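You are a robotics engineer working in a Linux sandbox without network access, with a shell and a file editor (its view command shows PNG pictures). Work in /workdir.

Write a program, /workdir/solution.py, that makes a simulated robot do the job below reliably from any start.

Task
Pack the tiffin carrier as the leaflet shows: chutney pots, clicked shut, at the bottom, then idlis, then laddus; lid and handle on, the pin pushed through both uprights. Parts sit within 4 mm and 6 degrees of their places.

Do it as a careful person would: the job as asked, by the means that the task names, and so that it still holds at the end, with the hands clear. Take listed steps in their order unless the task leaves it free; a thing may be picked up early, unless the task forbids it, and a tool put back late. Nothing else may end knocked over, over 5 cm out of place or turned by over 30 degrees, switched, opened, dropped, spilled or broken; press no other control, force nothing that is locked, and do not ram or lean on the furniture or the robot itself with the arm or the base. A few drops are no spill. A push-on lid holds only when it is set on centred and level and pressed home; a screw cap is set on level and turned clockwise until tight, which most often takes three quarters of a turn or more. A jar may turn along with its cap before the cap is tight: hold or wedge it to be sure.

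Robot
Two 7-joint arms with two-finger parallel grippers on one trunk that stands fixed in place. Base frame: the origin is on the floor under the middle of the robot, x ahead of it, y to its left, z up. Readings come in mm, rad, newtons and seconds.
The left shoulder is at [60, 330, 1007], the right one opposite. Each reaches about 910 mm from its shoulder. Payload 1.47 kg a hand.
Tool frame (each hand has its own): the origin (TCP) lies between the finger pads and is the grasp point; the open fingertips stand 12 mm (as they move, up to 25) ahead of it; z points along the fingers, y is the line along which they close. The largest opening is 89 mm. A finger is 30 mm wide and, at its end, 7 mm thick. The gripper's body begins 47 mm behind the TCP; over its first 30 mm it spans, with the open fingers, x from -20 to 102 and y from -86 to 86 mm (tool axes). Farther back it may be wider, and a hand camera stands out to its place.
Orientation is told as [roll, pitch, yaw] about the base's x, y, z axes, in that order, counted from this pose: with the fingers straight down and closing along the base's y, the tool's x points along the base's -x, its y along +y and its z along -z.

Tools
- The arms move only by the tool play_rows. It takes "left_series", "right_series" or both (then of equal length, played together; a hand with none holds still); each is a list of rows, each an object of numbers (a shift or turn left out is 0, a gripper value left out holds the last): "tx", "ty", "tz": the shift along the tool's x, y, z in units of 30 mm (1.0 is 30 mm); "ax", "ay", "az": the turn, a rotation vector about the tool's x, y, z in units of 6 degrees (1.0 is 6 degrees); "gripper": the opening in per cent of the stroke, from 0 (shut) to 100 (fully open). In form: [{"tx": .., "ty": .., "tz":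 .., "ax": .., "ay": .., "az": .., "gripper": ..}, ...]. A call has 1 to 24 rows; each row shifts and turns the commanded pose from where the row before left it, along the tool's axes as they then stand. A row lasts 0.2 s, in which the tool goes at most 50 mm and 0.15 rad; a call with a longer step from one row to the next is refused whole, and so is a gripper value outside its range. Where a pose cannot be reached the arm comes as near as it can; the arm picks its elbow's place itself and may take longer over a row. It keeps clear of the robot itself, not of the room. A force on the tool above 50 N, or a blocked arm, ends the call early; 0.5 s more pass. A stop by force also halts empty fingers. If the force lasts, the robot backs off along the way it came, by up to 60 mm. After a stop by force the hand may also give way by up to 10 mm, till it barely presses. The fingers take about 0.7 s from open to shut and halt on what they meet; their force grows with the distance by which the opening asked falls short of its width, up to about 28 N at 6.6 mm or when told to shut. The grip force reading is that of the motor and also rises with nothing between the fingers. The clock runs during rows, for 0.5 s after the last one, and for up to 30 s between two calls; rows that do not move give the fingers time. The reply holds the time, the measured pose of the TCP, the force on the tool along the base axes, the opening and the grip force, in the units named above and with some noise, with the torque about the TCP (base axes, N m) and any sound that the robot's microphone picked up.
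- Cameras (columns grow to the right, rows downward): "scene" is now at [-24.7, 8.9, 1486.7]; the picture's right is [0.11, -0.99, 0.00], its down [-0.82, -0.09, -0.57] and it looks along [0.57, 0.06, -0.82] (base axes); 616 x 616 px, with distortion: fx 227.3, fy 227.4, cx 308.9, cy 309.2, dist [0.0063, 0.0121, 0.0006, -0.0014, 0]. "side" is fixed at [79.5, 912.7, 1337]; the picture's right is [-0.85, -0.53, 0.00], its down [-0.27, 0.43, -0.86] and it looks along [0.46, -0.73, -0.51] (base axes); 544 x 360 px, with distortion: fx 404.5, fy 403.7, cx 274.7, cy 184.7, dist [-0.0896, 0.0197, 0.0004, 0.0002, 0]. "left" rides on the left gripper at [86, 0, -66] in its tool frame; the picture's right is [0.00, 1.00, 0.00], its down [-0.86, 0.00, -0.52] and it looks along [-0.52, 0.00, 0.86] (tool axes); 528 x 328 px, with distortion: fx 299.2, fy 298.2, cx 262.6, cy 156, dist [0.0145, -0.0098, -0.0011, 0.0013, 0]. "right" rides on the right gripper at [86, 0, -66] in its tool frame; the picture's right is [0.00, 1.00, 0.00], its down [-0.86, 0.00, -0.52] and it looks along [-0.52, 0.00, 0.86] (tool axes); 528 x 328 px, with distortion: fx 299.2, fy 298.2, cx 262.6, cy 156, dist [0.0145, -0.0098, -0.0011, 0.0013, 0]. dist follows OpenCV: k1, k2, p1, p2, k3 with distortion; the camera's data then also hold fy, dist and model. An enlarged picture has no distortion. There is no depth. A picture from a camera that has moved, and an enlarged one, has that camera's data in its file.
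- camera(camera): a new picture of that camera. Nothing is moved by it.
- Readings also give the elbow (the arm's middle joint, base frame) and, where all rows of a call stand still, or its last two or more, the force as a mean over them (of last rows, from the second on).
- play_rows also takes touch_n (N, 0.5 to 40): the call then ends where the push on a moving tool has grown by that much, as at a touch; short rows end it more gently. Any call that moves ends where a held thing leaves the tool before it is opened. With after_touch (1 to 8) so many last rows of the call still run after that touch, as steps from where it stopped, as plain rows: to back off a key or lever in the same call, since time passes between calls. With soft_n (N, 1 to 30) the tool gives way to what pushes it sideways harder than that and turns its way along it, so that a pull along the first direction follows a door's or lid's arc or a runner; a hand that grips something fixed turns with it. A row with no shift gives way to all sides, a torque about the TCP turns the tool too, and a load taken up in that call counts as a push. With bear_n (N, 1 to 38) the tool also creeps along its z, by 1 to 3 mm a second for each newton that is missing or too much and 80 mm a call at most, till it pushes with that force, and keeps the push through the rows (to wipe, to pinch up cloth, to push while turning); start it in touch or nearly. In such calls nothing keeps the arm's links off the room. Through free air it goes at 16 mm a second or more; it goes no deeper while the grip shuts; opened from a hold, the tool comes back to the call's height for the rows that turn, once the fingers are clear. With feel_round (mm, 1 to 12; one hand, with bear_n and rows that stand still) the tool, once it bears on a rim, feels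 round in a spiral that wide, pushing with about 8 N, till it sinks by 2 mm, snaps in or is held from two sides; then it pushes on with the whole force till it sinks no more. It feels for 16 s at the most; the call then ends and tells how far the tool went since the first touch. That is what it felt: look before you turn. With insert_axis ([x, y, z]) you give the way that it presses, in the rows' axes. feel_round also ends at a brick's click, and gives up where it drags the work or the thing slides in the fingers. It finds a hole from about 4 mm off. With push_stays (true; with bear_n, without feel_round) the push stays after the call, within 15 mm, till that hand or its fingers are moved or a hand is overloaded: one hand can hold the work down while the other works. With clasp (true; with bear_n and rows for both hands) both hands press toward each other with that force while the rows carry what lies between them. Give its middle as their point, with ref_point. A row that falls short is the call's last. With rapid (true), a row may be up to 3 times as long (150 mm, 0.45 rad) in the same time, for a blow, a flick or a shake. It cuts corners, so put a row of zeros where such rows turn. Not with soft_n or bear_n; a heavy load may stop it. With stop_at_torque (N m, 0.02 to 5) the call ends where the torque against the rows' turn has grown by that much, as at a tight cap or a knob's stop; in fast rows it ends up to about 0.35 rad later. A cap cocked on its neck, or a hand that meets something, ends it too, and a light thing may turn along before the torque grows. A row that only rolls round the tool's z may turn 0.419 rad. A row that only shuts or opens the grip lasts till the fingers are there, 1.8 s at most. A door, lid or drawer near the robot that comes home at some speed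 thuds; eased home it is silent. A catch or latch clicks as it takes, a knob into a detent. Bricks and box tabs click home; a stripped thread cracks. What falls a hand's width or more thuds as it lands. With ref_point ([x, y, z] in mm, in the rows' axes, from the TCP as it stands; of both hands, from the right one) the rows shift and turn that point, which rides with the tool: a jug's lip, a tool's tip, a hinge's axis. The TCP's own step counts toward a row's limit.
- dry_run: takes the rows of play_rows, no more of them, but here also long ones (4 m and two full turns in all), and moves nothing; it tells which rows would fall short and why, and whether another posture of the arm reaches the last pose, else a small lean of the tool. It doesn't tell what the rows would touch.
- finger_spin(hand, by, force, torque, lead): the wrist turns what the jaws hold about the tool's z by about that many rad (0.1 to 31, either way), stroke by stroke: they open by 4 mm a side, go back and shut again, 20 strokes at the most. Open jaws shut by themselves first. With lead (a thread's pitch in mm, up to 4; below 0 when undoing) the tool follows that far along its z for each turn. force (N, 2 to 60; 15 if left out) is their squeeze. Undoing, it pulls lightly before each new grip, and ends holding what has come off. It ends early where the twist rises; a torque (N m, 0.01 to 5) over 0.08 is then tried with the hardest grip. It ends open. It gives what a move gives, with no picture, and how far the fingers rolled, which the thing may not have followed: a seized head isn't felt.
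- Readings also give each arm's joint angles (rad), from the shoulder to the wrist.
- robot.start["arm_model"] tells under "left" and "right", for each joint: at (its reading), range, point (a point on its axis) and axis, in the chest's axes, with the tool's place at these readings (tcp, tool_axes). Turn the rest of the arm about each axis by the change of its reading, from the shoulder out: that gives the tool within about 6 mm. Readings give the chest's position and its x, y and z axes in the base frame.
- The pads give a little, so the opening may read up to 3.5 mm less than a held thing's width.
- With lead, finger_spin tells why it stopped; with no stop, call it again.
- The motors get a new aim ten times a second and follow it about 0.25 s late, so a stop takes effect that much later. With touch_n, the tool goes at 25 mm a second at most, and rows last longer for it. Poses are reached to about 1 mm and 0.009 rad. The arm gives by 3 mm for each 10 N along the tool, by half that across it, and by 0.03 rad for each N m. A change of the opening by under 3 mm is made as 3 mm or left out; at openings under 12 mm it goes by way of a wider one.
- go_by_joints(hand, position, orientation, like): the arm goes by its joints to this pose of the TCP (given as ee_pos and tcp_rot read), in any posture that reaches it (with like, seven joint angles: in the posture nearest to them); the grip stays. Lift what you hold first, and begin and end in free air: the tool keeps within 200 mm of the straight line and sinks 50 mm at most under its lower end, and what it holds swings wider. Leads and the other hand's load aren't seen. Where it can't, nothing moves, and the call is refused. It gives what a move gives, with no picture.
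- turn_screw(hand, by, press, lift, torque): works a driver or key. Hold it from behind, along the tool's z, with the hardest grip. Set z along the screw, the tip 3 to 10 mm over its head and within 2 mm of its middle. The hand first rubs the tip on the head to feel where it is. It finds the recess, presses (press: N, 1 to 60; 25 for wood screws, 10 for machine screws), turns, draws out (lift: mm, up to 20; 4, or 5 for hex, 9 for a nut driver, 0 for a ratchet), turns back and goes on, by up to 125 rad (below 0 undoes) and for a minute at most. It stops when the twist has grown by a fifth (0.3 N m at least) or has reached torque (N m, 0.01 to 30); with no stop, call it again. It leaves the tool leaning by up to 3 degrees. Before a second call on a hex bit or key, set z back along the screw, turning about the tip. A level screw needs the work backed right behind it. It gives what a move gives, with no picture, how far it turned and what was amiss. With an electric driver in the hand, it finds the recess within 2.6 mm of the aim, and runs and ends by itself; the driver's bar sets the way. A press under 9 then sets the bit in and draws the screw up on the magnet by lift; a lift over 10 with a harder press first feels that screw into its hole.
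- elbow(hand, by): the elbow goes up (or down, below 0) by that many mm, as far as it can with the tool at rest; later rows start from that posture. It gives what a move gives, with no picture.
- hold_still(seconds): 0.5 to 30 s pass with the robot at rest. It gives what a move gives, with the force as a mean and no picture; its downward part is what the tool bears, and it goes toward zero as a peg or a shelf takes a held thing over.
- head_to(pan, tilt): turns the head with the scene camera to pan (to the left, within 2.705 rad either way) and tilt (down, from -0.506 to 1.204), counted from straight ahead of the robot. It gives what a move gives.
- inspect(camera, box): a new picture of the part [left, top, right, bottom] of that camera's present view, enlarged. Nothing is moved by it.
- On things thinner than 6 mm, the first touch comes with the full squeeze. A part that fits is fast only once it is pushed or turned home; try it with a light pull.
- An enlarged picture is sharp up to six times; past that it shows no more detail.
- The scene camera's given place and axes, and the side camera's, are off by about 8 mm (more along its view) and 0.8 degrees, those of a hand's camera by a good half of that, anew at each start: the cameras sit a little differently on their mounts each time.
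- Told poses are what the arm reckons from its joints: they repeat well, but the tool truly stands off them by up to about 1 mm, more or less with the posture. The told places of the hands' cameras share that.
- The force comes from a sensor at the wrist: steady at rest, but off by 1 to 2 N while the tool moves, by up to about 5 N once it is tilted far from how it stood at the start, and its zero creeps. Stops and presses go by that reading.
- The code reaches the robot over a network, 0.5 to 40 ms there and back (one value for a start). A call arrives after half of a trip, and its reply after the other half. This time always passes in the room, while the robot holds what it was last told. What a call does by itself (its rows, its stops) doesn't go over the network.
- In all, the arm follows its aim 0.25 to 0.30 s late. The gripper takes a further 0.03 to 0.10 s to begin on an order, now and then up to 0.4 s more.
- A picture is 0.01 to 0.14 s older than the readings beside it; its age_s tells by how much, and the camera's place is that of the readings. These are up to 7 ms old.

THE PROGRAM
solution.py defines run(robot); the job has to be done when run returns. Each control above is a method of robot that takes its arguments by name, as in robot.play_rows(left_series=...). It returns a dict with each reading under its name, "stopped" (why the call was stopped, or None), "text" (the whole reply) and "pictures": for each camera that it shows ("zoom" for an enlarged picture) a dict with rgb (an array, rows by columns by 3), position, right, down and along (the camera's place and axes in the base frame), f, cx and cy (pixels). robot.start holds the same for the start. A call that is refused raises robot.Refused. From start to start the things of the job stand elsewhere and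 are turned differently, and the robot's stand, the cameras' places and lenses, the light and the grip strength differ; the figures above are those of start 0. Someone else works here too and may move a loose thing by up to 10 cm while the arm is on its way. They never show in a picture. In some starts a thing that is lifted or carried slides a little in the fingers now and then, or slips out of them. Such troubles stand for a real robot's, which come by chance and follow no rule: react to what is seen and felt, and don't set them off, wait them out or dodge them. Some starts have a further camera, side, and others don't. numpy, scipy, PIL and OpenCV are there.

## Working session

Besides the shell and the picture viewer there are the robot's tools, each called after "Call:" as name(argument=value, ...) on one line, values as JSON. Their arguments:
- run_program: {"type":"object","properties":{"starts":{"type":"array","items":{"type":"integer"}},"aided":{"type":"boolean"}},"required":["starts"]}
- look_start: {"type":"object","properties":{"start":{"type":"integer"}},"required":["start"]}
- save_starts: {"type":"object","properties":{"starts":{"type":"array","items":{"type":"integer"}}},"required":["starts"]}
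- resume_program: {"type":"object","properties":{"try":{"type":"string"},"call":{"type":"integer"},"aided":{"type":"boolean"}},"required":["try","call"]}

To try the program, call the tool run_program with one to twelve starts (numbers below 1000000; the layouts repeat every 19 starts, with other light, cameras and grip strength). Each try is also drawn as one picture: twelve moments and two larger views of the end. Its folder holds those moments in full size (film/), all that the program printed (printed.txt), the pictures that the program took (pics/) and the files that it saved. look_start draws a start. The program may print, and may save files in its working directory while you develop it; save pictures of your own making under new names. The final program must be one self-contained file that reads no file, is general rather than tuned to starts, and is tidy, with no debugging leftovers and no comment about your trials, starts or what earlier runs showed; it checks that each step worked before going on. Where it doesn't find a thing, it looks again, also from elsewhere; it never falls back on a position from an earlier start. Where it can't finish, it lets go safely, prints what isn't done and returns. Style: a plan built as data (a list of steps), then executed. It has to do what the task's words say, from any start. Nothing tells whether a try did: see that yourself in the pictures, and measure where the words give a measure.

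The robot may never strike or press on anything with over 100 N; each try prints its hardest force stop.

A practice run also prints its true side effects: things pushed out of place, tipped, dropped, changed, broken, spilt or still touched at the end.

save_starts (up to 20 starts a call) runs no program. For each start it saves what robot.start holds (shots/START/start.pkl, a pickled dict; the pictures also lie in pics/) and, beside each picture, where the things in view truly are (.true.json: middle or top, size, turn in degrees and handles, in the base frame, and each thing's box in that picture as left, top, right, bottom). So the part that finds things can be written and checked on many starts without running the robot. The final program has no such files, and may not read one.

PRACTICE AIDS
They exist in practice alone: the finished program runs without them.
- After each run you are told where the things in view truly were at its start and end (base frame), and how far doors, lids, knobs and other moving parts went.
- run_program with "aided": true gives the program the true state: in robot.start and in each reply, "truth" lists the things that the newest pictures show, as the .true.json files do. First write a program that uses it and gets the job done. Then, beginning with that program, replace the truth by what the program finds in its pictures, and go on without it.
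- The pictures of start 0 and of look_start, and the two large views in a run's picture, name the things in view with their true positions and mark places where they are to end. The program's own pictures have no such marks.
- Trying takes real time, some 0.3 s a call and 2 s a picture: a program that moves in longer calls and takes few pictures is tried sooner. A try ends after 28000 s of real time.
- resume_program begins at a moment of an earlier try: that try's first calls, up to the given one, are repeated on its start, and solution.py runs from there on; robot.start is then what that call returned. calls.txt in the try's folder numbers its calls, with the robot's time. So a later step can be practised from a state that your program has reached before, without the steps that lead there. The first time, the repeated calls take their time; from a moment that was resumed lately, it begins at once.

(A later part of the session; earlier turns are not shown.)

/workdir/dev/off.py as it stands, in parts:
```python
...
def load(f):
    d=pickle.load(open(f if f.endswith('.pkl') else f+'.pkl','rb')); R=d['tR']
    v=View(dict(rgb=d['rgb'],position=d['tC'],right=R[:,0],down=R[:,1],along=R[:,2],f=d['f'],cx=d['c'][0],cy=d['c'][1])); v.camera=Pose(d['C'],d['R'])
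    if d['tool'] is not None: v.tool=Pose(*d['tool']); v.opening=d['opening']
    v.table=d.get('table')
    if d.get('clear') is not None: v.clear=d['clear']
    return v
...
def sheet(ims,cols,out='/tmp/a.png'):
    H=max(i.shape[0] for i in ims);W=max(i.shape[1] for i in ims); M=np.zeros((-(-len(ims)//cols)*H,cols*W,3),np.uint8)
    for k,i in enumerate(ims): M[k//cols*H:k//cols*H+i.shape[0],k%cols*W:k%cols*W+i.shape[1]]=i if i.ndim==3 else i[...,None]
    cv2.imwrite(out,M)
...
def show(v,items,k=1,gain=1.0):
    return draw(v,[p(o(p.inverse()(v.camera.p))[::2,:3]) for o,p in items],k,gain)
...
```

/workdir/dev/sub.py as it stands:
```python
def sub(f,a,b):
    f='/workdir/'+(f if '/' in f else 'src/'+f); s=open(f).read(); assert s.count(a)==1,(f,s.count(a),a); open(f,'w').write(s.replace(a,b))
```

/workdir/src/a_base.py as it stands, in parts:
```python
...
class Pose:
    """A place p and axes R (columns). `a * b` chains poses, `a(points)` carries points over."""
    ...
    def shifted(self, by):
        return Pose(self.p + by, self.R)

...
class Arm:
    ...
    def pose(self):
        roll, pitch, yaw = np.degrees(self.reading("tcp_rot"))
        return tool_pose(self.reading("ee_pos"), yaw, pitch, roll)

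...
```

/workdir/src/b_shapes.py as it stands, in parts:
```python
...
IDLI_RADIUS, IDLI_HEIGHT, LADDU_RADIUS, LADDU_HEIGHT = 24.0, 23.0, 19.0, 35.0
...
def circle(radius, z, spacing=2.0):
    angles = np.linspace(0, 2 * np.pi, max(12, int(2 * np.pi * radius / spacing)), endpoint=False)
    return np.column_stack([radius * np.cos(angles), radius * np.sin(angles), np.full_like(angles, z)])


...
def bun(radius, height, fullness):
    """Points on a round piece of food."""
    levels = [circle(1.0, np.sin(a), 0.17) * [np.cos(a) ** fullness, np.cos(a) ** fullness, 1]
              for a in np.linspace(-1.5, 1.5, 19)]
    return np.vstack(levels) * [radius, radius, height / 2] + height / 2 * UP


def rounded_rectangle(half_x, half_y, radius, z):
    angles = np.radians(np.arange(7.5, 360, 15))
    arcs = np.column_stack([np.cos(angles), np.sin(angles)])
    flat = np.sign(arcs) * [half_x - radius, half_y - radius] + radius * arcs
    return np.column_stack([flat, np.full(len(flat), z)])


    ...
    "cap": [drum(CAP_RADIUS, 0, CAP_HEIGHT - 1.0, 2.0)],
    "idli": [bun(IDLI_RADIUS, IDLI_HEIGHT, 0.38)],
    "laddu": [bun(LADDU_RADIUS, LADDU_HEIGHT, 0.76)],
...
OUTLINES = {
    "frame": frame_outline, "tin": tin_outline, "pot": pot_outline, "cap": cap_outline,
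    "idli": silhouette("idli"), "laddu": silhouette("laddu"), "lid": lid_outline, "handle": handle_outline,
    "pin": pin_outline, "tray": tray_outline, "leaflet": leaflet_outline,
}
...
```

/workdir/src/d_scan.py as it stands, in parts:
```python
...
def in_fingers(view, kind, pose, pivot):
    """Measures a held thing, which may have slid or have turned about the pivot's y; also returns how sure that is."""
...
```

```bash
cd /workdir; cat src/g_job.py
```

```text
# ---------------------------------------------------------------- the job

@dataclass
class Load:
    """A thing in a hand."""
    arm: Arm
    thing: Thing
    inside: Pose                               # the thing in the tool frame

    @property
    def points(self):
        return self.inside(np.vstack(SOLIDS[self.thing.kind])[::5])


class Job:
    """The robot at its table. The public methods are the actions of the plan."""

    def __init__(self, robot):
        readings = dict(robot.start)
        self.arms = [Arm(robot, readings, side) for side in ("left", "right")]
        self.eyes, self.world, self.load = Eyes(robot), None, None
        self.attempt = 0

    # ---- moving about

    def _park(self, arm):
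        home = np.array([380.0, np.sign(arm.shoulder[1]) * 340.0, 1200.0])
        if np.linalg.norm(arm.pose.p - home) < 30.0:
            return
        if self.world is None and abs(arm.aim.p[1]) > 450.0:
            arm.swing_up(home[2] + 60.0)       # the hand may hang over the wall beside the table, or behind it
        goal = tool_pose(home, 120.0 if arm.twist(arm.pose) < 0 else 240.0)
        arm.drive(self._flight(arm, goal))
        arm.tuck()

    def _flight(self, arm, goal):
        """Rows that lead up, across over everything, and down to a pose."""
        if self.world is None:
            return arm.route(goal)
        load = self.load.points if self.load and self.load.arm is arm else None
        ends = [arm.within_reach(max(pose, cruising(self.world, pose, load), key=lambda p: p.p[2])) for pose in (arm.aim, goal)]
        stops = [pose for pose, end in zip(ends, (arm.aim, goal)) if np.linalg.norm(pose.p - end.p) > 3.0]
        rows = arm.route(*stops, goal)
        return [arm.within_reach(row) for row in rows[:-1]] + [goal]

    def _travel(self, arm, goal, opening=None):
        for other in self.arms:
            if other is not arm:
                self._park(other)
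        nearby = apart(arm.aim.p, goal.p) < 12.0 and arm.aim.angle_to(goal) < 8.0
        arm.drive(arm.route(goal) if nearby else self._flight(arm, goal), opening)
        if cruising(self.world, goal).p[2] < goal.p[2] + 5.0:
            arm.tuck()

    def _hover(self, arm, tool, higher=0.0, opening=None):
        """Goes to the height of passage over a tool pose."""
        load = self.load.points if self.load else None
        self._travel(arm, arm.within_reach(cruising(self.world, tool, load).raised(higher)), opening)

    # ---- looking

    def look_at_table(self, _step):
        """Calibrates the cameras and finds the things."""
        self.world = None
        for arm in self.arms[::-1]:
            self._park(arm)
        self.eyes.mounting.clear()
        tiles = self.eyes.by_head()
        self.eyes.learn_tint("scene", tiles)
        front = table_top(tiles, TABLE_HEIGHT)[:, 0].min()
        middle = np.array([np.clip(front + 170.0, 430.0, 530.0) + 25.0 * self.attempt, 60.0, TABLE_HEIGHT])
        views, heights = [], []
        for arm in self.arms:
            seen, height = self.eyes.calibrate(arm, middle + [0, np.sign(arm.shoulder[1]) * 235.0, 0])
            views, heights = views + seen[::2], heights + [height]
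            self._park(arm)
        middle[2] = np.mean(heights)
        self.eyes.mounting["scene"] = calibrate_head(tiles, views, middle)
        self.world = World(table_top(tiles, middle[2]))
        self.world.take_in(tiles)
        for kind, count in self.world.missing.items():
            if count:
                self._look_around(kind)
        if not self.world.packed("frame"):
            raise Trouble("the frame was not found")

    def _look_around(self, kind):
        """Looks for missing things with the hand cameras, from all over the table."""
        front = self.world.top[:, 0].min()
        for y, x, yaw in ((120, 350, 180), (450, 350, 120), (450, 120, 240), (120, 120, 180),
                          (-100, 120, 180), (-350, 120, 120), (-350, 350, 240), (-100, 350, 180)):
            if not self.world.missing[kind]:
                return
            arm = self.arms[y < 0]
            self._travel(arm, arm.within_reach(viewpoint([front + x, y, self.world.z], 380.0, yaw, 22.0)), STROKE)
            self.world.take_in([self.eyes.by_hand(arm)])

    def _survey(self):
        """Finds the carrier and all loose things anew."""
        for arm in self.arms:
            self._park(arm)
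        tiles, world = self.eyes.by_head(), self.world
        frame = world.packed("frame")
        world.things = world.loose("leaflet") + (world.packed() if world.packed("tin") else [])
        if world.packed() and not world.measure_carrier(tiles, 9.0):
            world.measure_carrier(tiles, 110.0, 45.0)
        world.take_in(tiles)
        if not world.packed():
            world.things += frame
        self._face_frame()

    def _face_frame(self):
        """The frame looks the same from both ends; its x is taken to point to the side of the pin's knob."""
        frame = self.world.frame
        if not self.world.packed("pot") and abs(wrap(frame.pose.yaw - CARRIER_YAW)) > 90.0:
            frame.pose = frame.pose * standing([0, 0, 0], 180.0)

    def _look_at_carrier(self, arm, reach=7.0, turn=4.0):
        """Measures the carrier from where the hand is."""
        world = self.world
        clouds = [world.tier.pose(circle(TIN_OUTER, TIN_HEIGHT if world.tier.kind == "tin" else 4.0, 1.0))]
        if arm.pose.p[2] > world.skyline:
            clouds.append(world.frame.pose(block([-64, -8, 170], [64, 8, 180])))
        if not world.measure_carrier([self._picture(arm, clouds, reach)], reach, turn):
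            raise Trouble("the carrier is not where it was")

    def _picture(self, arm, clouds, margin):
        """A hand camera's picture of these solids, with the hand's load left out."""
        view = self.eyes.by_hand(arm, surround(clouds, margin))
        if self.load and self.load.arm is arm:
            view.hide([(view.tool * self.load.inside)(cloud) for cloud in SOLIDS[self.load.thing.kind]], 1.5)
        return view

    def _measure_load(self):
        """Looks how the load sits in the fingers."""
        load = self.load
        kind, grip = load.thing.kind, GRIPS[load.thing.kind]
        if not self._holding():
            raise Trouble(f"the {kind} slipped from the fingers")
        view = self.eyes.by_hand(load.arm, surround([load.arm.pose(load.points)], 6.0))
        pivot = standing(view.tool([0, 0, tip_ahead(grip.width) - grip.tips]), tool_angles(view.tool)[0])
        pose, sureness = in_fingers(view, kind, view.tool * load.inside, pivot)
        if sureness < 0.7 * SIGNS[kind].sure:
            raise Trouble(f"the {kind} is not in the fingers as it should be")
        load.inside = view.tool.inverse() * pose

    def _find(self, arm, thing, reach=8.0, turn=6.0):
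        """Measures a thing from where the hand is. Returns whether it was there."""
        view = self._picture(arm, thing.solids, reach + 6.0)
        if thing.kind in SMALL and self.world.frame.gap_to(thing.pose.p) < 0:
            self.world.peer_in(view, thing)
        pose, sureness = locate([view], thing.kind, thing.pose, reach, turn)
        if sureness > 0.85 * SIGNS[thing.kind].sure:
            thing.pose = pose
        return sureness > 0.85 * SIGNS[thing.kind].sure

    # ---- taking and giving

    def _close(self, arm, kind):
        """Shuts the fingers on a thing: fully on a hard one, and on food till they just hold it."""
        width = GRIPS[kind].width
        if kind not in FOOD:
            arm.grip(0.0, wait=1)
            if abs(arm.width - width) > (2.0 if kind == "frame" else 3.5):
                raise Trouble(f"the fingers did not close on the {kind}")
            return
        asked = width - 2.3
        for _ in range(4):
            arm.grip(asked, wait=3)
            squeeze = self._steady_squeeze(arm)
            if squeeze > 1.3:
                return
            asked -= 1.3 if squeeze < 0.4 else 0.7
            arm.grip(asked + 9.0)
        raise Trouble(f"the fingers did not find the {kind}")

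    @staticmethod
    def _steady_squeeze(arm):
        before = arm.squeeze
        for _ in range(4):
            arm.force()
            if abs(arm.squeeze - before) < 0.6:
                break
            before = arm.squeeze
        return arm.squeeze

    def _holding(self):
        arm, kind = self.load.arm, self.load.thing.kind
        return arm.squeeze > 0.5 and arm.width > GRIPS[kind].width - (2.0 if kind == "frame" else 8.0 if kind in FOOD else 4.0)

    def _pick(self, move):
        arm, thing = move.arm, move.thing
        self._travel(arm, (thing.pose * move.grasp).raised(LIFT), move.opening)
        if not self._find(arm, thing):
            raise Trouble(f"the {thing.kind} is not where it was")
        goal = thing.pose * move.grasp
        if arm.feel(goal, via=[goal.raised(LIFT - 8.0)]) > 2.5:
            raise Trouble(f"the fingers met something on their way to the {thing.kind}")
        self._close(arm, thing.kind)
        inside = arm.pose.inverse() * thing.pose
        inside.p[1] = move.grasp.inverse().p[1]
        self.load = Load(arm, thing, inside)
        arm.go(arm.aim.raised(LIFT), speed=120.0)
        if not self._holding():
            raise Trouble(f"the {thing.kind} slipped from the fingers")

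    def _let_go(self, height):
        """Lets go of the load, which rests at that height, and lifts the hand off."""
        load, self.load = self.load, None
        pose = load.arm.pose * load.inside
        load.thing.pose = standing([*pose.p[:2], height], pose.yaw)
        load.arm.grip(load.arm.width + GRIPS[load.thing.kind].release, wait=1)
        load.arm.go(load.arm.within_reach(load.arm.aim.raised(LIFT)), speed=120.0)

    def _set_down(self, place):
        """Sets the load down at a place on the table."""
        arm, soft = self.load.arm, self.load.thing.kind in FOOD
        goal = place * self.load.inside.inverse()
        self._travel(arm, goal.raised(LIFT))
        arm.feel(goal, 2.5 if soft else 4.0, beyond=0.0 if soft else 3.0)
        self._let_go(place.p[2])

    def recover(self):
        """Puts back what is held, clears the hands and looks at the table again."""
        for arm in self.arms:
            arm.aim = arm.pose
            if self.world and arm.aim.p[2] < self.world.skyline + 20.0 and not (self.load and self.load.arm is arm):
                arm.follow(arm.route(arm.within_reach(arm.aim.raised(LIFT)), speed=80.0))
        if self.load and self._holding():
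            arm = self.load.arm
            arm.follow(arm.route(arm.within_reach(arm.aim.raised(20.0)), speed=80.0))
            self._set_down(self.load.thing.pose)
        self.load = None
        if self.world:
            self._survey()

    # ---- the steps

    def stand_carrier(self, _step):
        """Carries the frame, with what is in it, to where both hands can work on it."""
        world, goal = self.world, carrier_spot(self.world, self.arms)
        if apart(goal.p, world.frame.pose.p) > 1.0 or abs(wrap(goal.yaw - world.frame.pose.yaw, 180)) > 8.0:
            for looked in (False, True):
                plan = plan_carry(world, self.arms, goal)
                if plan is None:
                    raise Trouble("no hand can carry the frame")
                arm, hold, way = plan
                self._hover(arm, way[0] * hold, 0.0 if looked else 30.0, GRIPS["frame"].room)
                self._look_at_carrier(arm)
            start = world.frame.pose * hold
            if arm.feel(start, via=[start.raised(36.0)]) > 2.5:
                raise Trouble("the fingers met something on their way to the upright")
            self._close(arm, "frame")
            try:
                arm.drive(arm.route(start.raised(6.0), speed=20.0) + [(pose * hold).raised(6.0) for pose in way[1:]])
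            finally:
                arm.feel(arm.aim.raised(start.p[2] - arm.aim.p[2] - 1.0), beyond=6.0)
                arm.grip(GRIPS["frame"].room, wait=1)
                moved = arm.pose * hold.inverse()
                world.move_carrier(world.frame, standing([*moved.p[:2], world.z], moved.yaw))
            self._hover(arm, arm.aim, 30.0)
            self._look_at_carrier(arm, 9.0, 8.0)
        self._face_frame()

    def _choose(self, step):
        """The easiest way to bring a thing to the step's place; one that is out of reach is fetched first."""
        world = self.world
        if not world.loose(step.kind):
            self._look_around(step.kind)
        things = sorted(world.loose(step.kind), key=lambda thing: apart(thing.pose.p, world.frame.pose.p))
        if not things:
            raise Trouble(f"no {step.kind} was found")
        seat = world.seat(step.kind, step.spot)
        for thing in things[:1] if world.frame.gap_to(things[0].pose.p) < 0 else things:
            move = plan_move(world, self.arms, thing, seat)
            if move:
                return move
        for place in free_spots(world, self.arms, things[0])[:12:3]:
            fetch = plan_move(world, self.arms, things[0], place)
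            if fetch and plan_move(world, self.arms, Thing(step.kind, place * fetch.spin), seat):
                self._pick(fetch)
                self._set_down(place * fetch.spin)
                move = plan_move(world, self.arms, things[0], seat)
                if move:
                    return move
        raise Trouble(f"no hand can bring the {step.kind} to its place")

    def _aim(self, step, move):
        """The tool's pose that puts the load in its place."""
        return self.world.seat(step.kind, step.spot) * move.spin * self.load.inside.inverse()

    def _sight(self, step, move):
        """Measures the load and its place from where the hand is."""
        self._measure_load()
        self._look_at_carrier(move.arm)
        if step.kind == "cap" and move.arm.pose.p[2] < self.world.skyline:
            self._find(move.arm, self.world.pot_at(self.world.seat(step.kind, step.spot)), 3.0, 0.0)

    def _lower(self, step, move):
        """Lowers the load into its place, trying a little aside where it rests too high. Returns whether it is down."""
        arm, world, soft = move.arm, self.world, step.kind in FOOD
        seat, via = self._aim(step, move), []
        if step.kind in SMALL:
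            inward = INWARD[step.kind] * unit((world.tier.pose.p - world.seat(step.kind, step.spot).p) * [1, 1, 0])
            clear = SOLIDS[step.kind][0][:, 2].max() + 3.0
            arm.settle(seat.raised(LIFT - 5.0).shifted(inward))
            via = [seat.raised(clear + 4.0).shifted(inward), seat.raised(clear)]
        for nudge in NUDGES.get(step.kind, [(0, 0)]):
            goal = seat.shifted(world.frame.pose.R @ [*nudge, 0.0])
            if not via:
                arm.settle(goal.raised(arm.aim.p[2] - goal.p[2]))
            short = arm.feel(goal.raised(0.5 if soft else 0.0), 2.5 if soft else 4.0, 0.0 if soft else 6.0, via)
            if short < 3.0 or (step.kind in SMALL and short > 8.0):
                return short < 3.0
            via = []
            arm.go(arm.aim.raised(6.0), speed=60.0)
        return False

    def _snap_shut(self, arm, cap):
        """Presses a cap that lies on its pot home with the shut fingers."""
        yaw, lean, _ = tool_angles(arm.aim)
        tool = tool_pose(cap.pose([0, 0, CAP_HEIGHT]), yaw, lean) * Pose([np.clip(2.0 * lean, -10, 10), 0, -tip_ahead(0.0)])
        self._travel(arm, tool.raised(LIFT), 0.0)
        snapped = abs(arm.feel(tool, beyond=6.0)) < 6.0 and arm.press(28.0)
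        arm.go(arm.aim.raised(LIFT), speed=120.0)
        arm.grip(60.0)
        if not snapped:
            raise Trouble("the cap does not click shut")

    def _check(self, arm, thing, step):
        """Looks whether a thing sits in its place, and counts it as packed if so."""
        if step.kind in SMALL:
            self._look_at_carrier(arm)
        if not self._find(arm, thing):
            raise Trouble(f"the {step.kind} is not seen in its place")
        off = apart(thing.pose.p, self.world.seat(step.kind, step.spot).p)
        if off > TOLERANCE:
            raise Trouble(f"the {step.kind} sits {off:.1f} mm from its place")
        thing.packed = True

    def pack(self, step):
        """Brings a thing to its place in the carrier."""
        move = self._choose(step)
        arm = move.arm
        if step.kind not in SMALL:
            self._hover(arm, self.world.seat(step.kind, step.spot) * move.spin * move.grasp, 25.0, 60.0)
            self._look_at_carrier(arm)
        self._pick(move)
        for _ in range(3):
            self._hover(arm, self._aim(step, move))
            self._sight(step, move)
            if step.kind in SMALL:
                self._travel(arm, self._aim(step, move).raised(LIFT))
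                self._sight(step, move)
            if self._lower(step, move):
                break
        else:
            raise Trouble(f"the {step.kind} does not go down into its place")
        shut = step.kind != "cap" or arm.press(20.0)
        self._let_go(self.world.seat(step.kind, step.spot).p[2])
        if not shut:
            self._snap_shut(arm, move.thing)
        self._check(arm, move.thing, step)

    def _watch_pin(self, watcher):
        """Measures the pin and the uprights with the other hand's camera. Returns their poses."""
        world, load = self.world, self.load
        hand = [load.arm.pose(block(*corners, 8.0)) for corners in hand_boxes(load.arm.width)]
        spot, views = world.frame.pose([30, 0, HOLE_HEIGHT]), []
        for pose in lookouts(world, watcher, spot, [np.vstack(hand), *world.clouds(but=load.thing).values()]):
            watcher.drive(self._flight(watcher, pose), STROKE)
            views.append(self.eyes.by_hand(watcher, world.frame.pose(block([-75, -15, 140], [150, 15, 190], 50))))
            views[-1].hide(hand)
        outline = functools.partial(upright_outline, above=HOLE_HEIGHT - 5.5)
        frame, support, _ = fit(views, outline, world.frame.pose, (2, 2, 2, 0, 0, 2))
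        pin = load.arm.pose * load.inside
        pin = search(views[0], shaft_outline, [pin], square(6, 1.5, [UP]))
        pin, pin_support, _ = fit(views, shaft_outline, pin, (3, 3, 3, 0, 3, 3))
        if min(support, pin_support) < 0.3:
            raise Trouble("the pin and the holes are not seen clearly")
        return pin, frame

    def lock(self, step):
        """Pushes the pin through both uprights."""
        world, move = self.world, self._choose(step)
        arm, watcher = move.arm, self.arms[move.arm is self.arms[0]]
        self._hover(arm, world.seat("pin", step.spot) * move.spin * move.grasp, 25.0, 60.0)
        self._look_at_carrier(arm)
        self._pick(move)
        drawn = Pose([-(PIN_TIP - step.spot.p[0] + UPRIGHT + 12.0), 0, 0])
        self._travel(arm, world.seat("pin", step.spot) * drawn * self.load.inside.inverse())
        pin, frame = self._watch_pin(watcher)
        goal = frame * step.spot * pin.inverse() * arm.pose
        along = (frame * step.spot).R[:, 0]
        arm.settle(goal.shifted(drawn.p[0] * along))
        free = arm.force()
        for depth in (20.0, 124.0, 146.0, -drawn.p[0]):
            short = arm.feel(goal.shifted((drawn.p[0] + depth) * along), 4.0)
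            print("pin", depth, short, arm.force() - free)
        self._let_go(world.seat("pin", step.spot).p[2])
        self._check(arm, move.thing, step)

    def clear_hands(self, _step):
        for arm in self.arms:
            self._park(arm)


# ---------------------------------------------------------------- the plan

TOLERANCE = 3.0
ATTEMPTS = 5
INWARD = {"pot": 2.0, "cap": 3.0, "idli": 3.0, "laddu": 0.0}     # off the tin's wall, while passing its rim
CROSS = [(0, 0), (1.5, 0), (-1.5, 0), (0, 2), (0, -2), (3, 0), (-3, 0)]
NUDGES = {                                     # tries round the aim, in the frame's axes
    "tin": CROSS, "lid": CROSS, "handle": CROSS,
    "cap": [(0, 0)] + [1.6 * heading(azimuth)[:2] for azimuth in (0, 180, 60, 240, 120, 300)],
}


@dataclass(frozen=True)
class Step:
    name: str
    action: object
    kind: str = None
    spot: Pose = None                          # the thing's place in the frame


def tin(level):
    return Step(f"put tin {level + 1} in the frame", Job.pack, "tin", Pose([0, 0, FRAME_FLOOR + level * TIN_PITCH]))


def three(verb, kind, level, radius, over_floor=0.0):
    height = FRAME_FLOOR + level * TIN_PITCH + TIN_FLOOR + over_floor
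    return [Step(f"{verb} {kind} {number}", Job.pack, kind, standing(radius * heading(azimuth) + height * UP, azimuth))
            for number, azimuth in enumerate((90, 210, 330), 1)]


PLAN = [
    Step("look at the table", Job.look_at_table),
    Step("stand the frame within reach", Job.stand_carrier),
    tin(0),
    *three("pack", "pot", 0, 29.6),
    *three("click on", "cap", 0, 29.6, POT_HEIGHT - 5.0),
    Step("stand the carrier within reach of the tray", Job.stand_carrier),
    tin(1),
    *three("pack", "idli", 1, 29.3),
    tin(2),
    *three("pack", "laddu", 2, 24.0),
    Step("put the lid on", Job.pack, "lid", Pose([0, 0, 135.0])),
    Step("put the handle on", Job.pack, "handle", Pose([0, 0, 154.0])),
    Step("push the pin through", Job.lock, "pin", standing([82.5, 0, HOLE_HEIGHT], 180.0)),
    Step("clear the hands", Job.clear_hands),
]


def carry_out(job, step):
    """Tries a step till it is done. Returns whether it is."""
    for job.attempt in range(ATTEMPTS):
        try:
            if job.attempt:
                job.recover()
            step.action(job, step)
            return True
        except Trouble as trouble:
            print(f"{step.name}: {trouble}")
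    return False


def run(robot):
    job = Job(robot)
    for number, step in enumerate(PLAN):
        if not carry_out(job, step):
            print("Not done:", "; ".join(rest.name for rest in PLAN[number:]))
            job.recover()
            return
    print("The carrier is packed.")
```

```bash
cd /workdir; cat dev/harness.py dev/build.sh dev/sub.py dev/lg.sh dev/vw.py; cat /tmp/r1.py; ls runs | tail -30
```

```text
# ======== development only ========
import re,pickle,time,sys,os,traceback
np.set_printoptions(precision=1,suppress=True,linewidth=200)
LOG=open('log.txt','w'); VIEWS=[]; STATE={}
def log(*a): print(*a,file=LOG,flush=True)
def dump(name,v):
    pickle.dump(dict(rgb=v.rgb.astype(np.uint8),C=v.camera.p,R=v.camera.R,tC=v.told.p,tR=v.told.R,f=v.f,c=v.centre,tool=(v.tool.p,v.tool.R) if v.tool is not None else None,opening=v.opening,table=v.table,clear=v.clear,fits=getattr(v,'fits',{}),world=getattr(v,'world',None),truth=getattr(v,'truth',None),args=getattr(v,'args',None)),open(name+'.pkl','wb'))
def snap(job): return [(t.kind,t.pose.p.copy(),t.pose.R.copy(),t.packed) for t in job.world.things] if job.world else None
def flush():
    os.makedirs('v',exist_ok=True)
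    for v in VIEWS: dump('v/%03d'%v.n,v)
    del VIEWS[:]
class Spy:
    def __init__(s,r): s.r=r; s.start=r.start; s.Refused=r.Refused; s.n=0; s.truth=None; s.t=0
    def __getattr__(s,name):
        def f(**k):
            s.n+=1; r=getattr(s.r,name)(**k); s.t=r.get('t',s.t)
            if 'truth' in r: s.truth=r['truth']
            t=[l[:75] for l in r['text'].split('\n') if not l.startswith(('left_','right_','chest','head','t:','left joints','right joints','hardest press','stops so far'))]
            t=[re.sub(r'\((left|right) hand\): |the force on the tool changed by as much.*','',l) for l in t]
            h='left' if 'left_series' in k or k.get('hand')=='left' else 'right' if 'right_series' in k or k.get('hand')=='right' else None
            o={a:b for a,b in k.items() if 'series' not in a}
            if h: log(s.n,name[:4],h[0],len(k.get(h+'_series',[])),o or '','t',r['t'],np.array(r[h+'_ee_pos']),np.degrees(r[h+'_tcp_rot'])[::-1],'F',np.array(r[h+'_force']),'w',r[h+'_width'],r[h+'_gripper_force'],t or '')
            elif name=='hold_still': log(s.n,'hold',r['left_force'],r['left_gripper_force'],r['right_force'],r['right_gripper_force'],t or '')
            elif name!='inspect': log(s.n,name,o)
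            return r
        return f
_take=Eyes.take
def take(s,camera,box=None,**k):
    v=_take(s,camera,box,**k); v.n=s.robot.n; v.fits={}; v.truth=s.robot.truth; v.world=snap(STATE['job']); VIEWS.append(v); log(v.n,'PIC',camera); return v
Eyes.take=take
_bh=Eyes.by_hand
def bh(s,arm,*a,**k):
    v=_bh(s,arm,*a,**k); log(v.n,'PIC aim',v.tool.p-arm.aim.p); return v
Eyes.by_hand=bh
_fit=fit
def versus(p,name):
    T=STATE['job'].eyes.robot.truth
    if not T: return ''
    T=T['things'] if isinstance(T,dict) else T; q=p([74.5,0,0]) if name[:3] in('pin','sha') else p.p
    t=min(T,key=lambda t:np.linalg.norm(np.array([*t['centre'][:2],t['foot_top_z'][0]])-q)); e=q-[*t['centre'][:2],t['foot_top_z'][0]]
    return f"ERR {t['name'].split()[-1]} {e} {wrap(p.yaw-t['yaw'],180):.0f} tilt {t['tilt']}" if np.linalg.norm(e)<25 else ''
def fit(views,outline,pose,freedom,reach=2.5,leeway=0.6,pivot=None):
    p,su,sh=_fit(views,outline,pose,freedom,reach,leeway,pivot); name=getattr(outline,'__name__',None) or outline.func.__name__
    if not {'scan','in_fingers'}&{f.name for f in traceback.extract_stack(limit=6)}:
        log('    fit',name[:-8] or name,p.p,'yaw %.1f tilt %.1f'%(p.yaw,p.tilt),'d',p.p-pose.p,'sup %.2f share %.2f'%(su,sh),versus(p,name))
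        for v in views:
            if hasattr(v,'fits'): v.fits[name,sys._getframe(1).f_code.co_name]=p(outline(p.inverse()(v.camera.p))[:,:3])
    return p,su,sh
_if=in_fingers
def in_fingers(view,kind,pose,pivot):
    p,su=_if(view,kind,pose,pivot); view.fits[kind+'_held','']=p(OUTLINES[kind](p.inverse()(view.camera.p))[:,:3])
    view.args=dict(kind=kind,pose=(pose.p,pose.R),pivot=(pivot.p,pivot.R),out=(p.p,p.R))
    log('    held',kind,'moved',pivot.R.T@(p.p-pose.p),'turn',np.degrees(pivot.R.T@Rotation.from_matrix(p.R@pose.R.T).as_rotvec()),'sure %.2f'%su,versus(p,kind),'WAS',versus(pose,kind)[4:]); return p,su
_ck=Job._check
def ck(s,arm,thing,step):
    try: _ck(s,arm,thing,step)
    finally:
        T=s.eyes.robot.truth; w=s.world; seat=Pose([*(w.tier if step.kind in SMALL else w.frame).pose.p[:2],w.z],w.frame.pose.R)*step.spot
        msg=['  CHECK',step.name,'seen',seat.inverse()(thing.pose.p)]
        if T:
            T=T['things'] if isinstance(T,dict) else T; F=[t for t in T if 'frame' in t['name']]; q=thing.pose([74.5,0,0]) if step.kind=='pin' else thing.pose.p
            at=lambda t:np.array([*t['centre'][:2],t['foot_top_z'][0]]); t=min(T,key=lambda t:np.linalg.norm(at(t)-q))
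            if F:
                f=standing(at(F[0]),w.frame.pose.yaw+wrap(F[0]['yaw']-w.frame.pose.yaw,180)); msg+=['TRUE',(f*step.spot).inverse()(at(t)),'yaw %.1f'%wrap(t['yaw']-f.yaw,180),'tilt',t['tilt']]
        log(*msg)
Job._check=ck
_feel=Arm.feel
def feel(s,*a,**k):
    r=_feel(s,*a,**k); log('    short %.1f'%r); return r
Arm.feel=feel
_pm=plan_move
def plan_move(world,arms,thing,place):
    t=time.process_time(); m=_pm(world,arms,thing,place)
    log('  plan',thing.kind,thing.pose.p,m and (m.arm.side,tool_angles(thing.pose*m.grasp),tool_angles(place*m.spin*m.grasp),round(m.cost,1)),round(time.process_time()-t,1),'s'); return m
Plan=plan_move
_co=carry_out
def carry_out(job,step):
    STATE['job']=job; r=job.eyes.robot; log('=====',PLAN.index(step),step.name,'call',r.n,'t',r.t,'cpu',round(time.process_time()))
    if job.world: pickle.dump(dict(things=snap(job),top=job.world.top,mounting={k:(m.p,m.R) for k,m in job.eyes.mounting.items()},tint=job.eyes.tint,head=(job.eyes.head.p,job.eyes.head.R),lenses={k:{a:(np.zeros(np.shape(b),bool) if a=='rgb' else b) for a,b in l.items()} for k,l in job.eyes.lenses.items()},call=r.n,arms=[(a.shoulder,a.sense) for a in job.arms]),open('state%02d.pkl'%PLAN.index(step),'wb'))
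    try: return _co(job,step)
    finally: flush()
_ti=Trouble.__init__
def ti(s,*a): _ti(s,*a); log('!!! TROUBLE',*a)
Trouble.__init__=ti
_run=run
def run(robot):
    robot=Spy(robot)
    if not RESUME:
        if STOP: del PLAN[STOP:]
        return _run(robot)
    job=Job(robot); d=pickle.load(open(RESUME,'rb')); k=int(RESUME[-6:-4])
    job.world=World(d['top']); job.world.things=[Thing(a,Pose(p,R),b) for a,p,R,b in d['things']]
    job.eyes.mounting={c:Pose(*m) for c,m in d['mounting'].items()}; job.eyes.tint=d['tint']; job.eyes.head=Pose(*d['head']); job.eyes.lenses=d['lenses']
    for step in PLAN[k:STOP or None]:
        if not carry_out(job,step): print('failed'); return
#!/bin/bash
# build.sh [clean | STOP [RESUME]]
cd /workdir
python3 - "$@" <<'P'
import sys,glob
s='\n'.join(open(f).read().rstrip('\n')+'\n\n' for f in sorted(glob.glob('src/*.py'))).rstrip('\n')+'\n'
a=sys.argv[1:]
if a[:1]!=['clean']:
    s+=open('dev/harness.py').read()+f"STOP={a[0] if a else 0}; RESUME={(a[1] if len(a)>1 else None)!r}\n"
compile(s,'s','exec'); open('solution.py','w').write(s); print(s.count('\n'),'lines')
P
def sub(f,a,b):
    f='/workdir/'+(f if '/' in f else 'src/'+f); s=open(f).read(); assert s.count(a)==1,(f,s.count(a),a); open(f,'w').write(s.replace(a,b))
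#!/bin/bash
# lg.sh RUN_START fromstep [maxlines]
awk -v s="$2" '/^=====/{on=($2==s)} on' /workdir/runs/$1/log.txt | sed -e 's/  */ /g; s/\[ /[/g; s/ \]/]/g; s/'"'touch_n': "'/T/; s/ tilt 0\.0//; s/ tilt 0$//; s/ share/ sh/' | grep -v ' PIC ' | cut -c1-${4:-170} | head -${3:-60}
exec(open('/workdir/dev/off.py').read())
# vw.py cols scale run:n run:n ...   (n with trailing r = raw)
ims=[]; run=None
for a in sys.argv[3:]:
    if ':' in a: run,a=a.split(':')
    raw=a.endswith('r'); f=f'/workdir/runs/{run}/v/{int(a.rstrip("r")):03d}.pkl'; v=load(f); d=pickle.load(open(f,'rb'))
    g=min(2.5,200/np.percentile(v.rgb,97)); k=float(sys.argv[2])
    im=draw(v,[] if raw else [P[::2] for P in d['fits'].values()],k,g)
    if not raw:
        m=cv2.resize(v.clear,im.shape[1::-1],interpolation=0); im[cv2.morphologyEx(m,cv2.MORPH_GRADIENT,np.ones((2,2)))>0]=(255,0,255)
    ims.append(label(im,run[-2:]+':'+a))
sheet(ims,int(sys.argv[1])); print(ims[0].shape)
exec(open('/workdir/dev/refine.py').read())
np.set_printoptions(precision=1,suppress=True,linewidth=200)
def items_for(kind,pattern):
    items=[]
    for f in sorted(glob.glob(f'/workdir/runs/{pattern}/v/*.pkl')):
        d=pickle.load(open(f,'rb')); T=d.get('truth')
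        if not T or d['tool'] is None: continue
        T=T['things'] if isinstance(T,dict) else T
        for (name,_),P in d['fits'].items():
            if name in (kind+'_held','<lambda>'):
                t=min(T,key=lambda t:np.linalg.norm(t['centre']-P.mean(0)))
                if kind in t['name']: items.append((load(f),standing([*t['centre'][:2],t['foot_top_z'][0]]),(.4,.4,.3,0,0,0)))
    return items
if __name__=='__main__':
    items=items_for('idli','033_*'); print(len(items))
    def build(r0,r1,z1,r2,z2,r3,z3,r4,z4):
        cloud=np.vstack([circle(r,z,3.) for r,z in ((r0,0),(r1,z1),(r2,z2),(r3,z3),(r4,z4))])
        return lambda eye:contour(cloud,eye)
    refine(items,build,dict(r0=17,r1=23,z1=5,r2=23.5,z2=12,r3=20.5,z3=19,r4=11,z4=23),reaches=(1.5,1,.7,.5,.4),show_n=6)
013_start30
013_start32
013_start34
013_start35
013_start36
014_start0
015_start0
016_start0
017_start0
018_start0
019_start0
020_start0
021_start0
022_start0
023_start0
024_start19
024_start21
027_start19
027_start21
027_start49
028_start21
029_start19
029_start30
030_start19
030_start30
031_start19
031_start30
032_start30
033_start19
033_start30
```

```bash
cd /workdir; cat > /tmp/e.py <<'E'
exec(open('/workdir/dev/sub.py').read())
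sub('b_shapes.py','''def rounded_rectangle(''','''def lathe(*profile):
    """Points on a round thing whose profile runs through these radii and heights."""
    corners = np.array(profile, float)
    between = np.vstack([corners, (corners[1:] + corners[:-1]) / 2])
    return np.vstack([circle(radius, z, 3.0) for radius, z in between])


def rounded_rectangle(''')
sub('b_shapes.py','''[bun(IDLI_RADIUS, IDLI_HEIGHT, 0.38)]''','''[lathe((16.6, 0), (23.4, 6.5), (23.6, 14), (21.5, 17.7), (11.2, 22.9))]''')
E
python3 /tmp/e.py; grep -n "=====" runs/033_start19/log.txt | tail -8; grep -n "=====" runs/033_start30/log.txt | tail -4; cat dev/off.py; cat dev/refine.py; tail -5 runs/033_start19/calls.txt
```

```text
257:===== 6 click on cap 1 call 134 t 213.2 cpu 29
307:===== 7 click on cap 2 call 160 t 254.0 cpu 32
369:===== 8 click on cap 3 call 197 t 313.1 cpu 35
417:===== 9 stand the carrier within reach of the tray call 221 t 347.5 cpu 37
440:===== 10 put tin 2 in the frame call 232 t 366.9 cpu 38
476:===== 11 pack idli 1 call 249 t 403.1 cpu 38
520:===== 12 pack idli 2 call 271 t 437.6 cpu 41
568:===== 13 pack idli 3 call 297 t 475.4 cpu 44
404:===== 10 put tin 2 in the frame call 206 t 340.2 cpu 46
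439:===== 11 pack idli 1 call 222 t 375.7 cpu 47
486:===== 12 pack idli 2 call 247 t 413.1 cpu 50
530:===== 13 pack idli 3 call 269 t 446.3 cpu 52
import sys,pickle,glob,json; sys.path.insert(0,'/workdir')
exec(''.join(open(f).read() for f in sorted(glob.glob('/workdir/src/*.py')))+open('/workdir/dev/dbg.py').read())
def load(f):
    d=pickle.load(open(f if f.endswith('.pkl') else f+'.pkl','rb')); R=d['tR']
    v=View(dict(rgb=d['rgb'],position=d['tC'],right=R[:,0],down=R[:,1],along=R[:,2],f=d['f'],cx=d['c'][0],cy=d['c'][1])); v.camera=Pose(d['C'],d['R'])
    if d['tool'] is not None: v.tool=Pose(*d['tool']); v.opening=d['opening']
    v.table=d.get('table')
    if d.get('clear') is not None: v.clear=d['clear']
    return v
def startview(i,c):
    p=pickle.load(open(f'/workdir/shots/{i}/start.pkl','rb'))['pictures'][c]
    K=np.array([[p['f'],0,p['cx']],[0,p['fy'],p['cy']],[0,0,1]]); K2=K.copy(); K2[1,1]=p['f']
    return View(dict(p,rgb=cv2.undistort(p['rgb'],K,p['dist'],None,K2)))
def draw(v,lines,k=2,gain=1.0,col=(0,255,255)):
    im=cv2.resize(np.clip(v.rgb[:,:,::-1]*gain,0,255).astype(np.uint8),None,fx=k,fy=k,interpolation=cv2.INTER_CUBIC)
    for P in lines:
        for q in (v.pixels(np.atleast_2d(P))+.5)*k-.5:
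            if abs(q).max()<1e4: cv2.circle(im,tuple(int(a) for a in (q*16).round()),10,col,-1,cv2.LINE_AA,4)
    return im
def sheet(ims,cols,out='/tmp/a.png'):
    H=max(i.shape[0] for i in ims);W=max(i.shape[1] for i in ims); M=np.zeros((-(-len(ims)//cols)*H,cols*W,3),np.uint8)
    for k,i in enumerate(ims): M[k//cols*H:k//cols*H+i.shape[0],k%cols*W:k%cols*W+i.shape[1]]=i if i.ndim==3 else i[...,None]
    cv2.imwrite(out,M)
def label(im,t):
    im=np.ascontiguousarray(im); cv2.putText(im,str(t),(3,14),0,0.5,(0,255,255),1); return im
def gradn(v,P,Tn,sig=0.8):
    if not hasattr(v,'_g'):
        L=cv2.GaussianBlur(np.log(v.rgb+10),(0,0),sig); v._g=(cv2.Sobel(L,-1,1,0)/8,cv2.Sobel(L,-1,0,1)/8)
    a=v.pixels(P); t=v.pixels(P+Tn)-a; t/=np.linalg.norm(t,axis=-1,keepdims=True); a=a.astype(np.float32)
    gx,gy=(cv2.remap(g,a[...,0],a[...,1],cv2.INTER_LINEAR) for g in v._g)
    return np.sqrt(((gx*t[...,1:]-gy*t[...,:1])**2).mean(-1))
def rzmap(vs,c,rs,zs):
    th=np.radians(np.arange(0,360,3)); out=np.zeros((len(zs),len(rs)))
    for i,z in enumerate(zs):
        P=np.stack([c[0]+np.outer(rs,np.cos(th)),c[1]+np.outer(rs,np.sin(th)),np.full((len(rs),len(th)),z)],-1); T=np.stack([-np.sin(th),np.cos(th),0*th],-1)*.1
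        out[i]=sum(np.tanh(gradn(v,P,T)/.05).mean(1) for v in vs)/len(vs)
    return out
def plane(v,O,ax,ay,w,h,k,gain=1.5,step=5):
    O,ax,ay=map(np.array,(O,ax,ay)); U,V=np.meshgrid(np.arange(w[0],w[1],1/k),np.arange(h[0],h[1],1/k))
    uv=v.pixels(O+U[...,None]*ax+V[...,None]*ay).astype(np.float32)
    im=np.clip(cv2.remap(v.rgb,uv[...,0],uv[...,1],cv2.INTER_CUBIC)[:,:,::-1]*gain,0,255).astype(np.uint8).copy()
    for a in range(int(np.ceil(w[0]/step))*step,int(w[1]),step):
        x=int((a-w[0])*k); cv2.putText(im,str(a),(x-8,im.shape[0]-3),0,.35,(0,255,255))
        for b in range(int(np.ceil(h[0]/step))*step,int(h[1]),step): cv2.circle(im,(x,int((b-h[0])*k)),1,(0,255,255),-1)
    for b in range(int(np.ceil(h[0]/step))*step,int(h[1]),step): cv2.putText(im,str(b),(0,int((b-h[0])*k)+4),0,.35,(0,255,255))
    return im

def show(v,items,k=1,gain=1.0):
    return draw(v,[p(o(p.inverse()(v.camera.p))[::2,:3]) for o,p in items],k,gain)
SETS=sorted(glob.glob('/workdir/runs/013_*'))+['/workdir/runs/012_start22']
import os
NAMES={'frame':'frame','tin':'tin','pot':'pot','idli':'idli','laddu':'laddu','lid':'lid','handle':'handle','pin':'pin'}
def truths(things):
    out=[]
    for t in things:
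        k=[n for n in NAMES if n in t['name'].split()]
        if not k: continue
        k=k[0]; c=np.array([*t['centre'][:2],t['foot_top_z'][0]],float); y=t['yaw']
        if k=='pin': y=y-90; c[2]=t['centre'][2]
        out.append((k,standing(c,y)))
    return out
def calview(d,name,side,cal):
    v=load(f'{d}/{name}'); p,R,z,col=cal[d,side]; v.camera=v.told*Pose(p,R); v.table=col; return v
def hide_fingers(v):
    v.hide([v.tool(block(*b,100)) for b in finger_boxes(v.opening)])
exec(open('/workdir/dev/off.py').read())
from scipy.spatial import cKDTree
def refine(items,build,p0,reaches=(2.5,1.5,1,.7,.5),show_n=4):
    "items: (view,pose,freedom axes list)"
    names=list(p0); P=np.array([p0[k] for k in names],float); poses=[it[1] for it in items]
    def curve(v,pose,P):
        s=build(**dict(zip(names,P)))(pose.inverse()(v.camera.p)); return s
    for r in reaches:
        E=[]
        for i,(v,_,fr) in enumerate(items):
            poses[i],su,_=fit([v],build(**dict(zip(names,P))),poses[i],fr,reach=r,leeway=min(r,.5))
            s=curve(v,poses[i],P); s=s[v.shows(poses[i](s[:,:3]))]; g=v.grain(poses[i].p)
            sp,n,off,cl=nearest_edges(v,s,poses[i],max(1.5,r/g)); k=cl>.4; E.append((sp+n*off[:,None])[k])
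        fr=[np.flatnonzero(it[2][:3]) for it in items]; ix=np.cumsum([len(P)]+[len(f) for f in fr])
        def one(i,P,d):
            v=items[i][0]; sh=np.zeros(3); sh[fr[i]]=d; pose=poses[i]*Pose(sh); s=curve(v,pose,P)
            sp,n=v.trace(pose(s[:,:3]),s[:,3:6]@pose.R.T); j=cKDTree(sp).query(E[i])[1]; return np.sum((E[i]-sp[j])*n[j],1)*v.grain(pose.p)
        for it in range(3):
            rows=[];rs=[]
            for i in range(len(items)):
                z=np.zeros(len(fr[i])); r0=one(i,P,z); J=np.zeros((len(r0),ix[-1]))
                for a in range(len(P)): J[:,a]=np.clip((one(i,P+.03*np.eye(len(P))[a],z)-r0)/.03,-3,3)
                for a in range(len(z)): J[:,ix[i]+a]=np.clip((one(i,P,.03*np.eye(len(z))[a])-r0)/.03,-3,3)
                w=1/np.sqrt(1+(r0/(.4*r))**2)**2; rows.append(J*w[:,None]); rs.append(r0*w)
            J=np.vstack(rows); x=np.linalg.solve(J.T@J+3*np.eye(ix[-1]),-J.T@np.concatenate(rs)); P=P+x[:len(P)]
            for i in range(len(items)): sh=np.zeros(3); sh[fr[i]]=x[ix[i]:ix[i+1]]; poses[i]=poses[i]*Pose(sh)
    o=build(**dict(zip(names,P))); print(dict(zip(names,P.round(2).tolist())))
    print('support',np.round([100*fit([it[0]],o,p,it[2],reach=.6)[1] for it,p in zip(items,poses)]))
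    print('moved',' '.join(str(p.p-it[1].p) for it,p in zip(items,poses)))
    ims=[]
    for it,p in list(zip(items,poses))[::max(1,len(items)//show_n)][:show_n]:
        v=it[0]; S=p(o(p.inverse()(v.camera.p))[:,:3]); u=v.pixels(S); lo=np.maximum(u.min(0)-15,0); hi=u.max(0)+15; k=float(np.clip(420/(hi-lo).max(),1,4))
        im=draw(v,[S],k,min(3,220/np.percentile(v.rgb,97))); lo=(lo*k).astype(int); hi=(hi*k).astype(int); ims.append(im[lo[1]:hi[1],lo[0]:hi[0]])
    sheet(ims,min(3,show_n)); return poses
def gather(pattern,name,caller=None):
    for f in sorted(glob.glob(f'/workdir/runs/{pattern}/v/*.pkl')):
        d=pickle.load(open(f,'rb'))
        for k,P in d['fits'].items():
            if k[0]==name and (caller is None or k[1]==caller): yield f,load(f),P,d
421 693.4 s elbow
422 694.5 s elbow
423 694.5 s inspect
424 694.5 s inspect
425 694.6 s inspect
```

```bash
cd /workdir; cat > dev/held_test.py <<'E'
exec(open('/workdir/dev/off.py').read())
np.set_printoptions(precision=1,suppress=True,linewidth=200)
kinds=sys.argv[1].split(','); pats=sys.argv[2:]
for pat in pats:
  for f in sorted(glob.glob(f'/workdir/runs/{pat}/v/*.pkl')):
    d=pickle.load(open(f,'rb')); a=d.get('args')
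    if not a or a['kind'] not in kinds or not d['truth']: continue
    v=load(f); pose=Pose(*a['pose']); pivot=Pose(*a['pivot']); T=d['truth']; T=T['things'] if isinstance(T,dict) else T
    at=lambda t:np.array([*t['centre'][:2],t['foot_top_z'][0]]); t=min(T,key=lambda t:np.linalg.norm(at(t)-pose.p))
    p,su=in_fingers(v,a['kind'],pose,pivot)
    out=[]
    for off in ([0,0,0],[3,0,0],[0,0,4],[-4,0,3]):
        st=Pose(at(t),pose.R).shifted(pivot.R@np.array(off,float)); q,s=in_fingers(v,a['kind'],st,pivot); out.append(f"{pivot.R.T@(q.p-at(t))} {s:.2f}")
    print(f[14:-4],a['kind'],'tilt',t['tilt'],'|',' | '.join(out))
E
python3 dev/held_test.py idli '033_*'
```

```text
033_start19/v/261 idli tilt 0 | [-0.3  0.3  0. ] 0.92 | [-0.3  0.3  0. ] 0.89 | [ 0.   0.3 -0.6] 0.93 | [-0.2  0.3 -0.3] 0.93
033_start19/v/264 idli tilt 0 | [-0.9  0.3  0. ] 0.65 | [ 1.1 -0.3  0. ] 0.10 | [-0.2  0.3 -1.3] 0.96 | [-0.4  0.3 -1. ] 0.96
033_start19/v/287 idli tilt 0 | [1.  0.4 0. ] 0.76 | [1.1 0.3 0. ] 0.77 | [ 1.2  0.4 -0.2] 0.76 | [ 5.7  0.1 -5.3] 0.68
033_start19/v/290 idli tilt 0 | [1.5 0.2 0. ] 0.60 | [ 1.5 -0.2  0. ] 0.56 | [ 2.8 -0.  -2.9] 0.66 | [ 5.6  0.4 -4.7] 0.58
033_start19/v/315 idli tilt 0 | [0.4 0.2 0. ] 0.71 | [0.5 0.2 0. ] 0.71 | [ 1.   0.4 -0.3] 0.74 | [-0.   0.1  0.3] 0.68
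033_start19/v/318 idli tilt 0 | [0.4 0.9 0. ] 0.71 | [0.4 0.9 0. ] 0.71 | [0.  0.8 0.2] 0.71 | [ 0.6  1.  -0.1] 0.74
033_start30/v/237 idli tilt 0 | [1.2 0.4 0. ] 0.91 | [1.2 0.4 0. ] 0.91 | [1.  0.4 0.2] 0.91 | [ 1.3  0.4 -0.2] 0.91
033_start30/v/240 idli tilt 0 | [ 0.8 -0.1  0. ] 0.98 | [ 0.8 -0.1  0. ] 0.98 | [ 0.9 -0.1 -0.2] 0.98 | [ 0.8 -0.1 -0.1] 0.98
033_start30/v/259 idli tilt 0 | [ 0.9 -0.1  0. ] 0.87 | [ 0.9 -0.1  0. ] 0.87 | [ 0.6 -0.1  0.5] 0.90 | [ 0.5 -0.1  0.6] 0.90
033_start30/v/262 idli tilt 0 | [ 0.2 -0.1  0. ] 0.84 | [ 2.3 -0.1  0. ] 0.19 | [ 0.1 -0.   0.3] 0.79 | [ 0.2 -0.1 -0.1] 0.86
033_start30/v/280 idli tilt 0 | [1.4 0.2 0. ] 0.92 | [1.5 0.2 0. ] 0.94 | [0.7 0.2 0.6] 0.91 | [0.2 0.2 0.9] 0.89
033_start30/v/283 idli tilt 0 | [2.1 0.  0. ] 0.81 | [ 2.2 -0.   0. ] 0.80 | [0.8 0.1 0.8] 0.81 | [1.1 0.1 0.6] 0.86
```

```bash
cd /workdir; cat > /tmp/h2.py <<'E'
exec(open('/workdir/dev/off.py').read())
ims=[]
for f in ['033_start19/v/264','033_start19/v/287','033_start19/v/290','033_start30/v/283']:
    f='/workdir/runs/'+f+'.pkl'; d=pickle.load(open(f,'rb')); a=d['args']; v=load(f); pose=Pose(*a['pose']); T=d['truth']; T=T['things'] if isinstance(T,dict) else T
    at=lambda t:np.array([*t['centre'][:2],t['foot_top_z'][0]]); t=min(T,key=lambda t:np.linalg.norm(at(t)-pose.p)); p=Pose(at(t),pose.R)
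    im=show(v,[(OUTLINES['idli'],p)],1.0,min(3,220/np.percentile(v.rgb,97))); m=cv2.resize(v.clear,im.shape[1::-1],interpolation=0); im[cv2.morphologyEx(m,cv2.MORPH_GRADIENT,np.ones((2,2)))>0]=(255,0,255); ims.append(im)
sheet(ims,2); print(im.shape)
E
python3 /tmp/h2.py
```

```text
(328, 528, 3)
```

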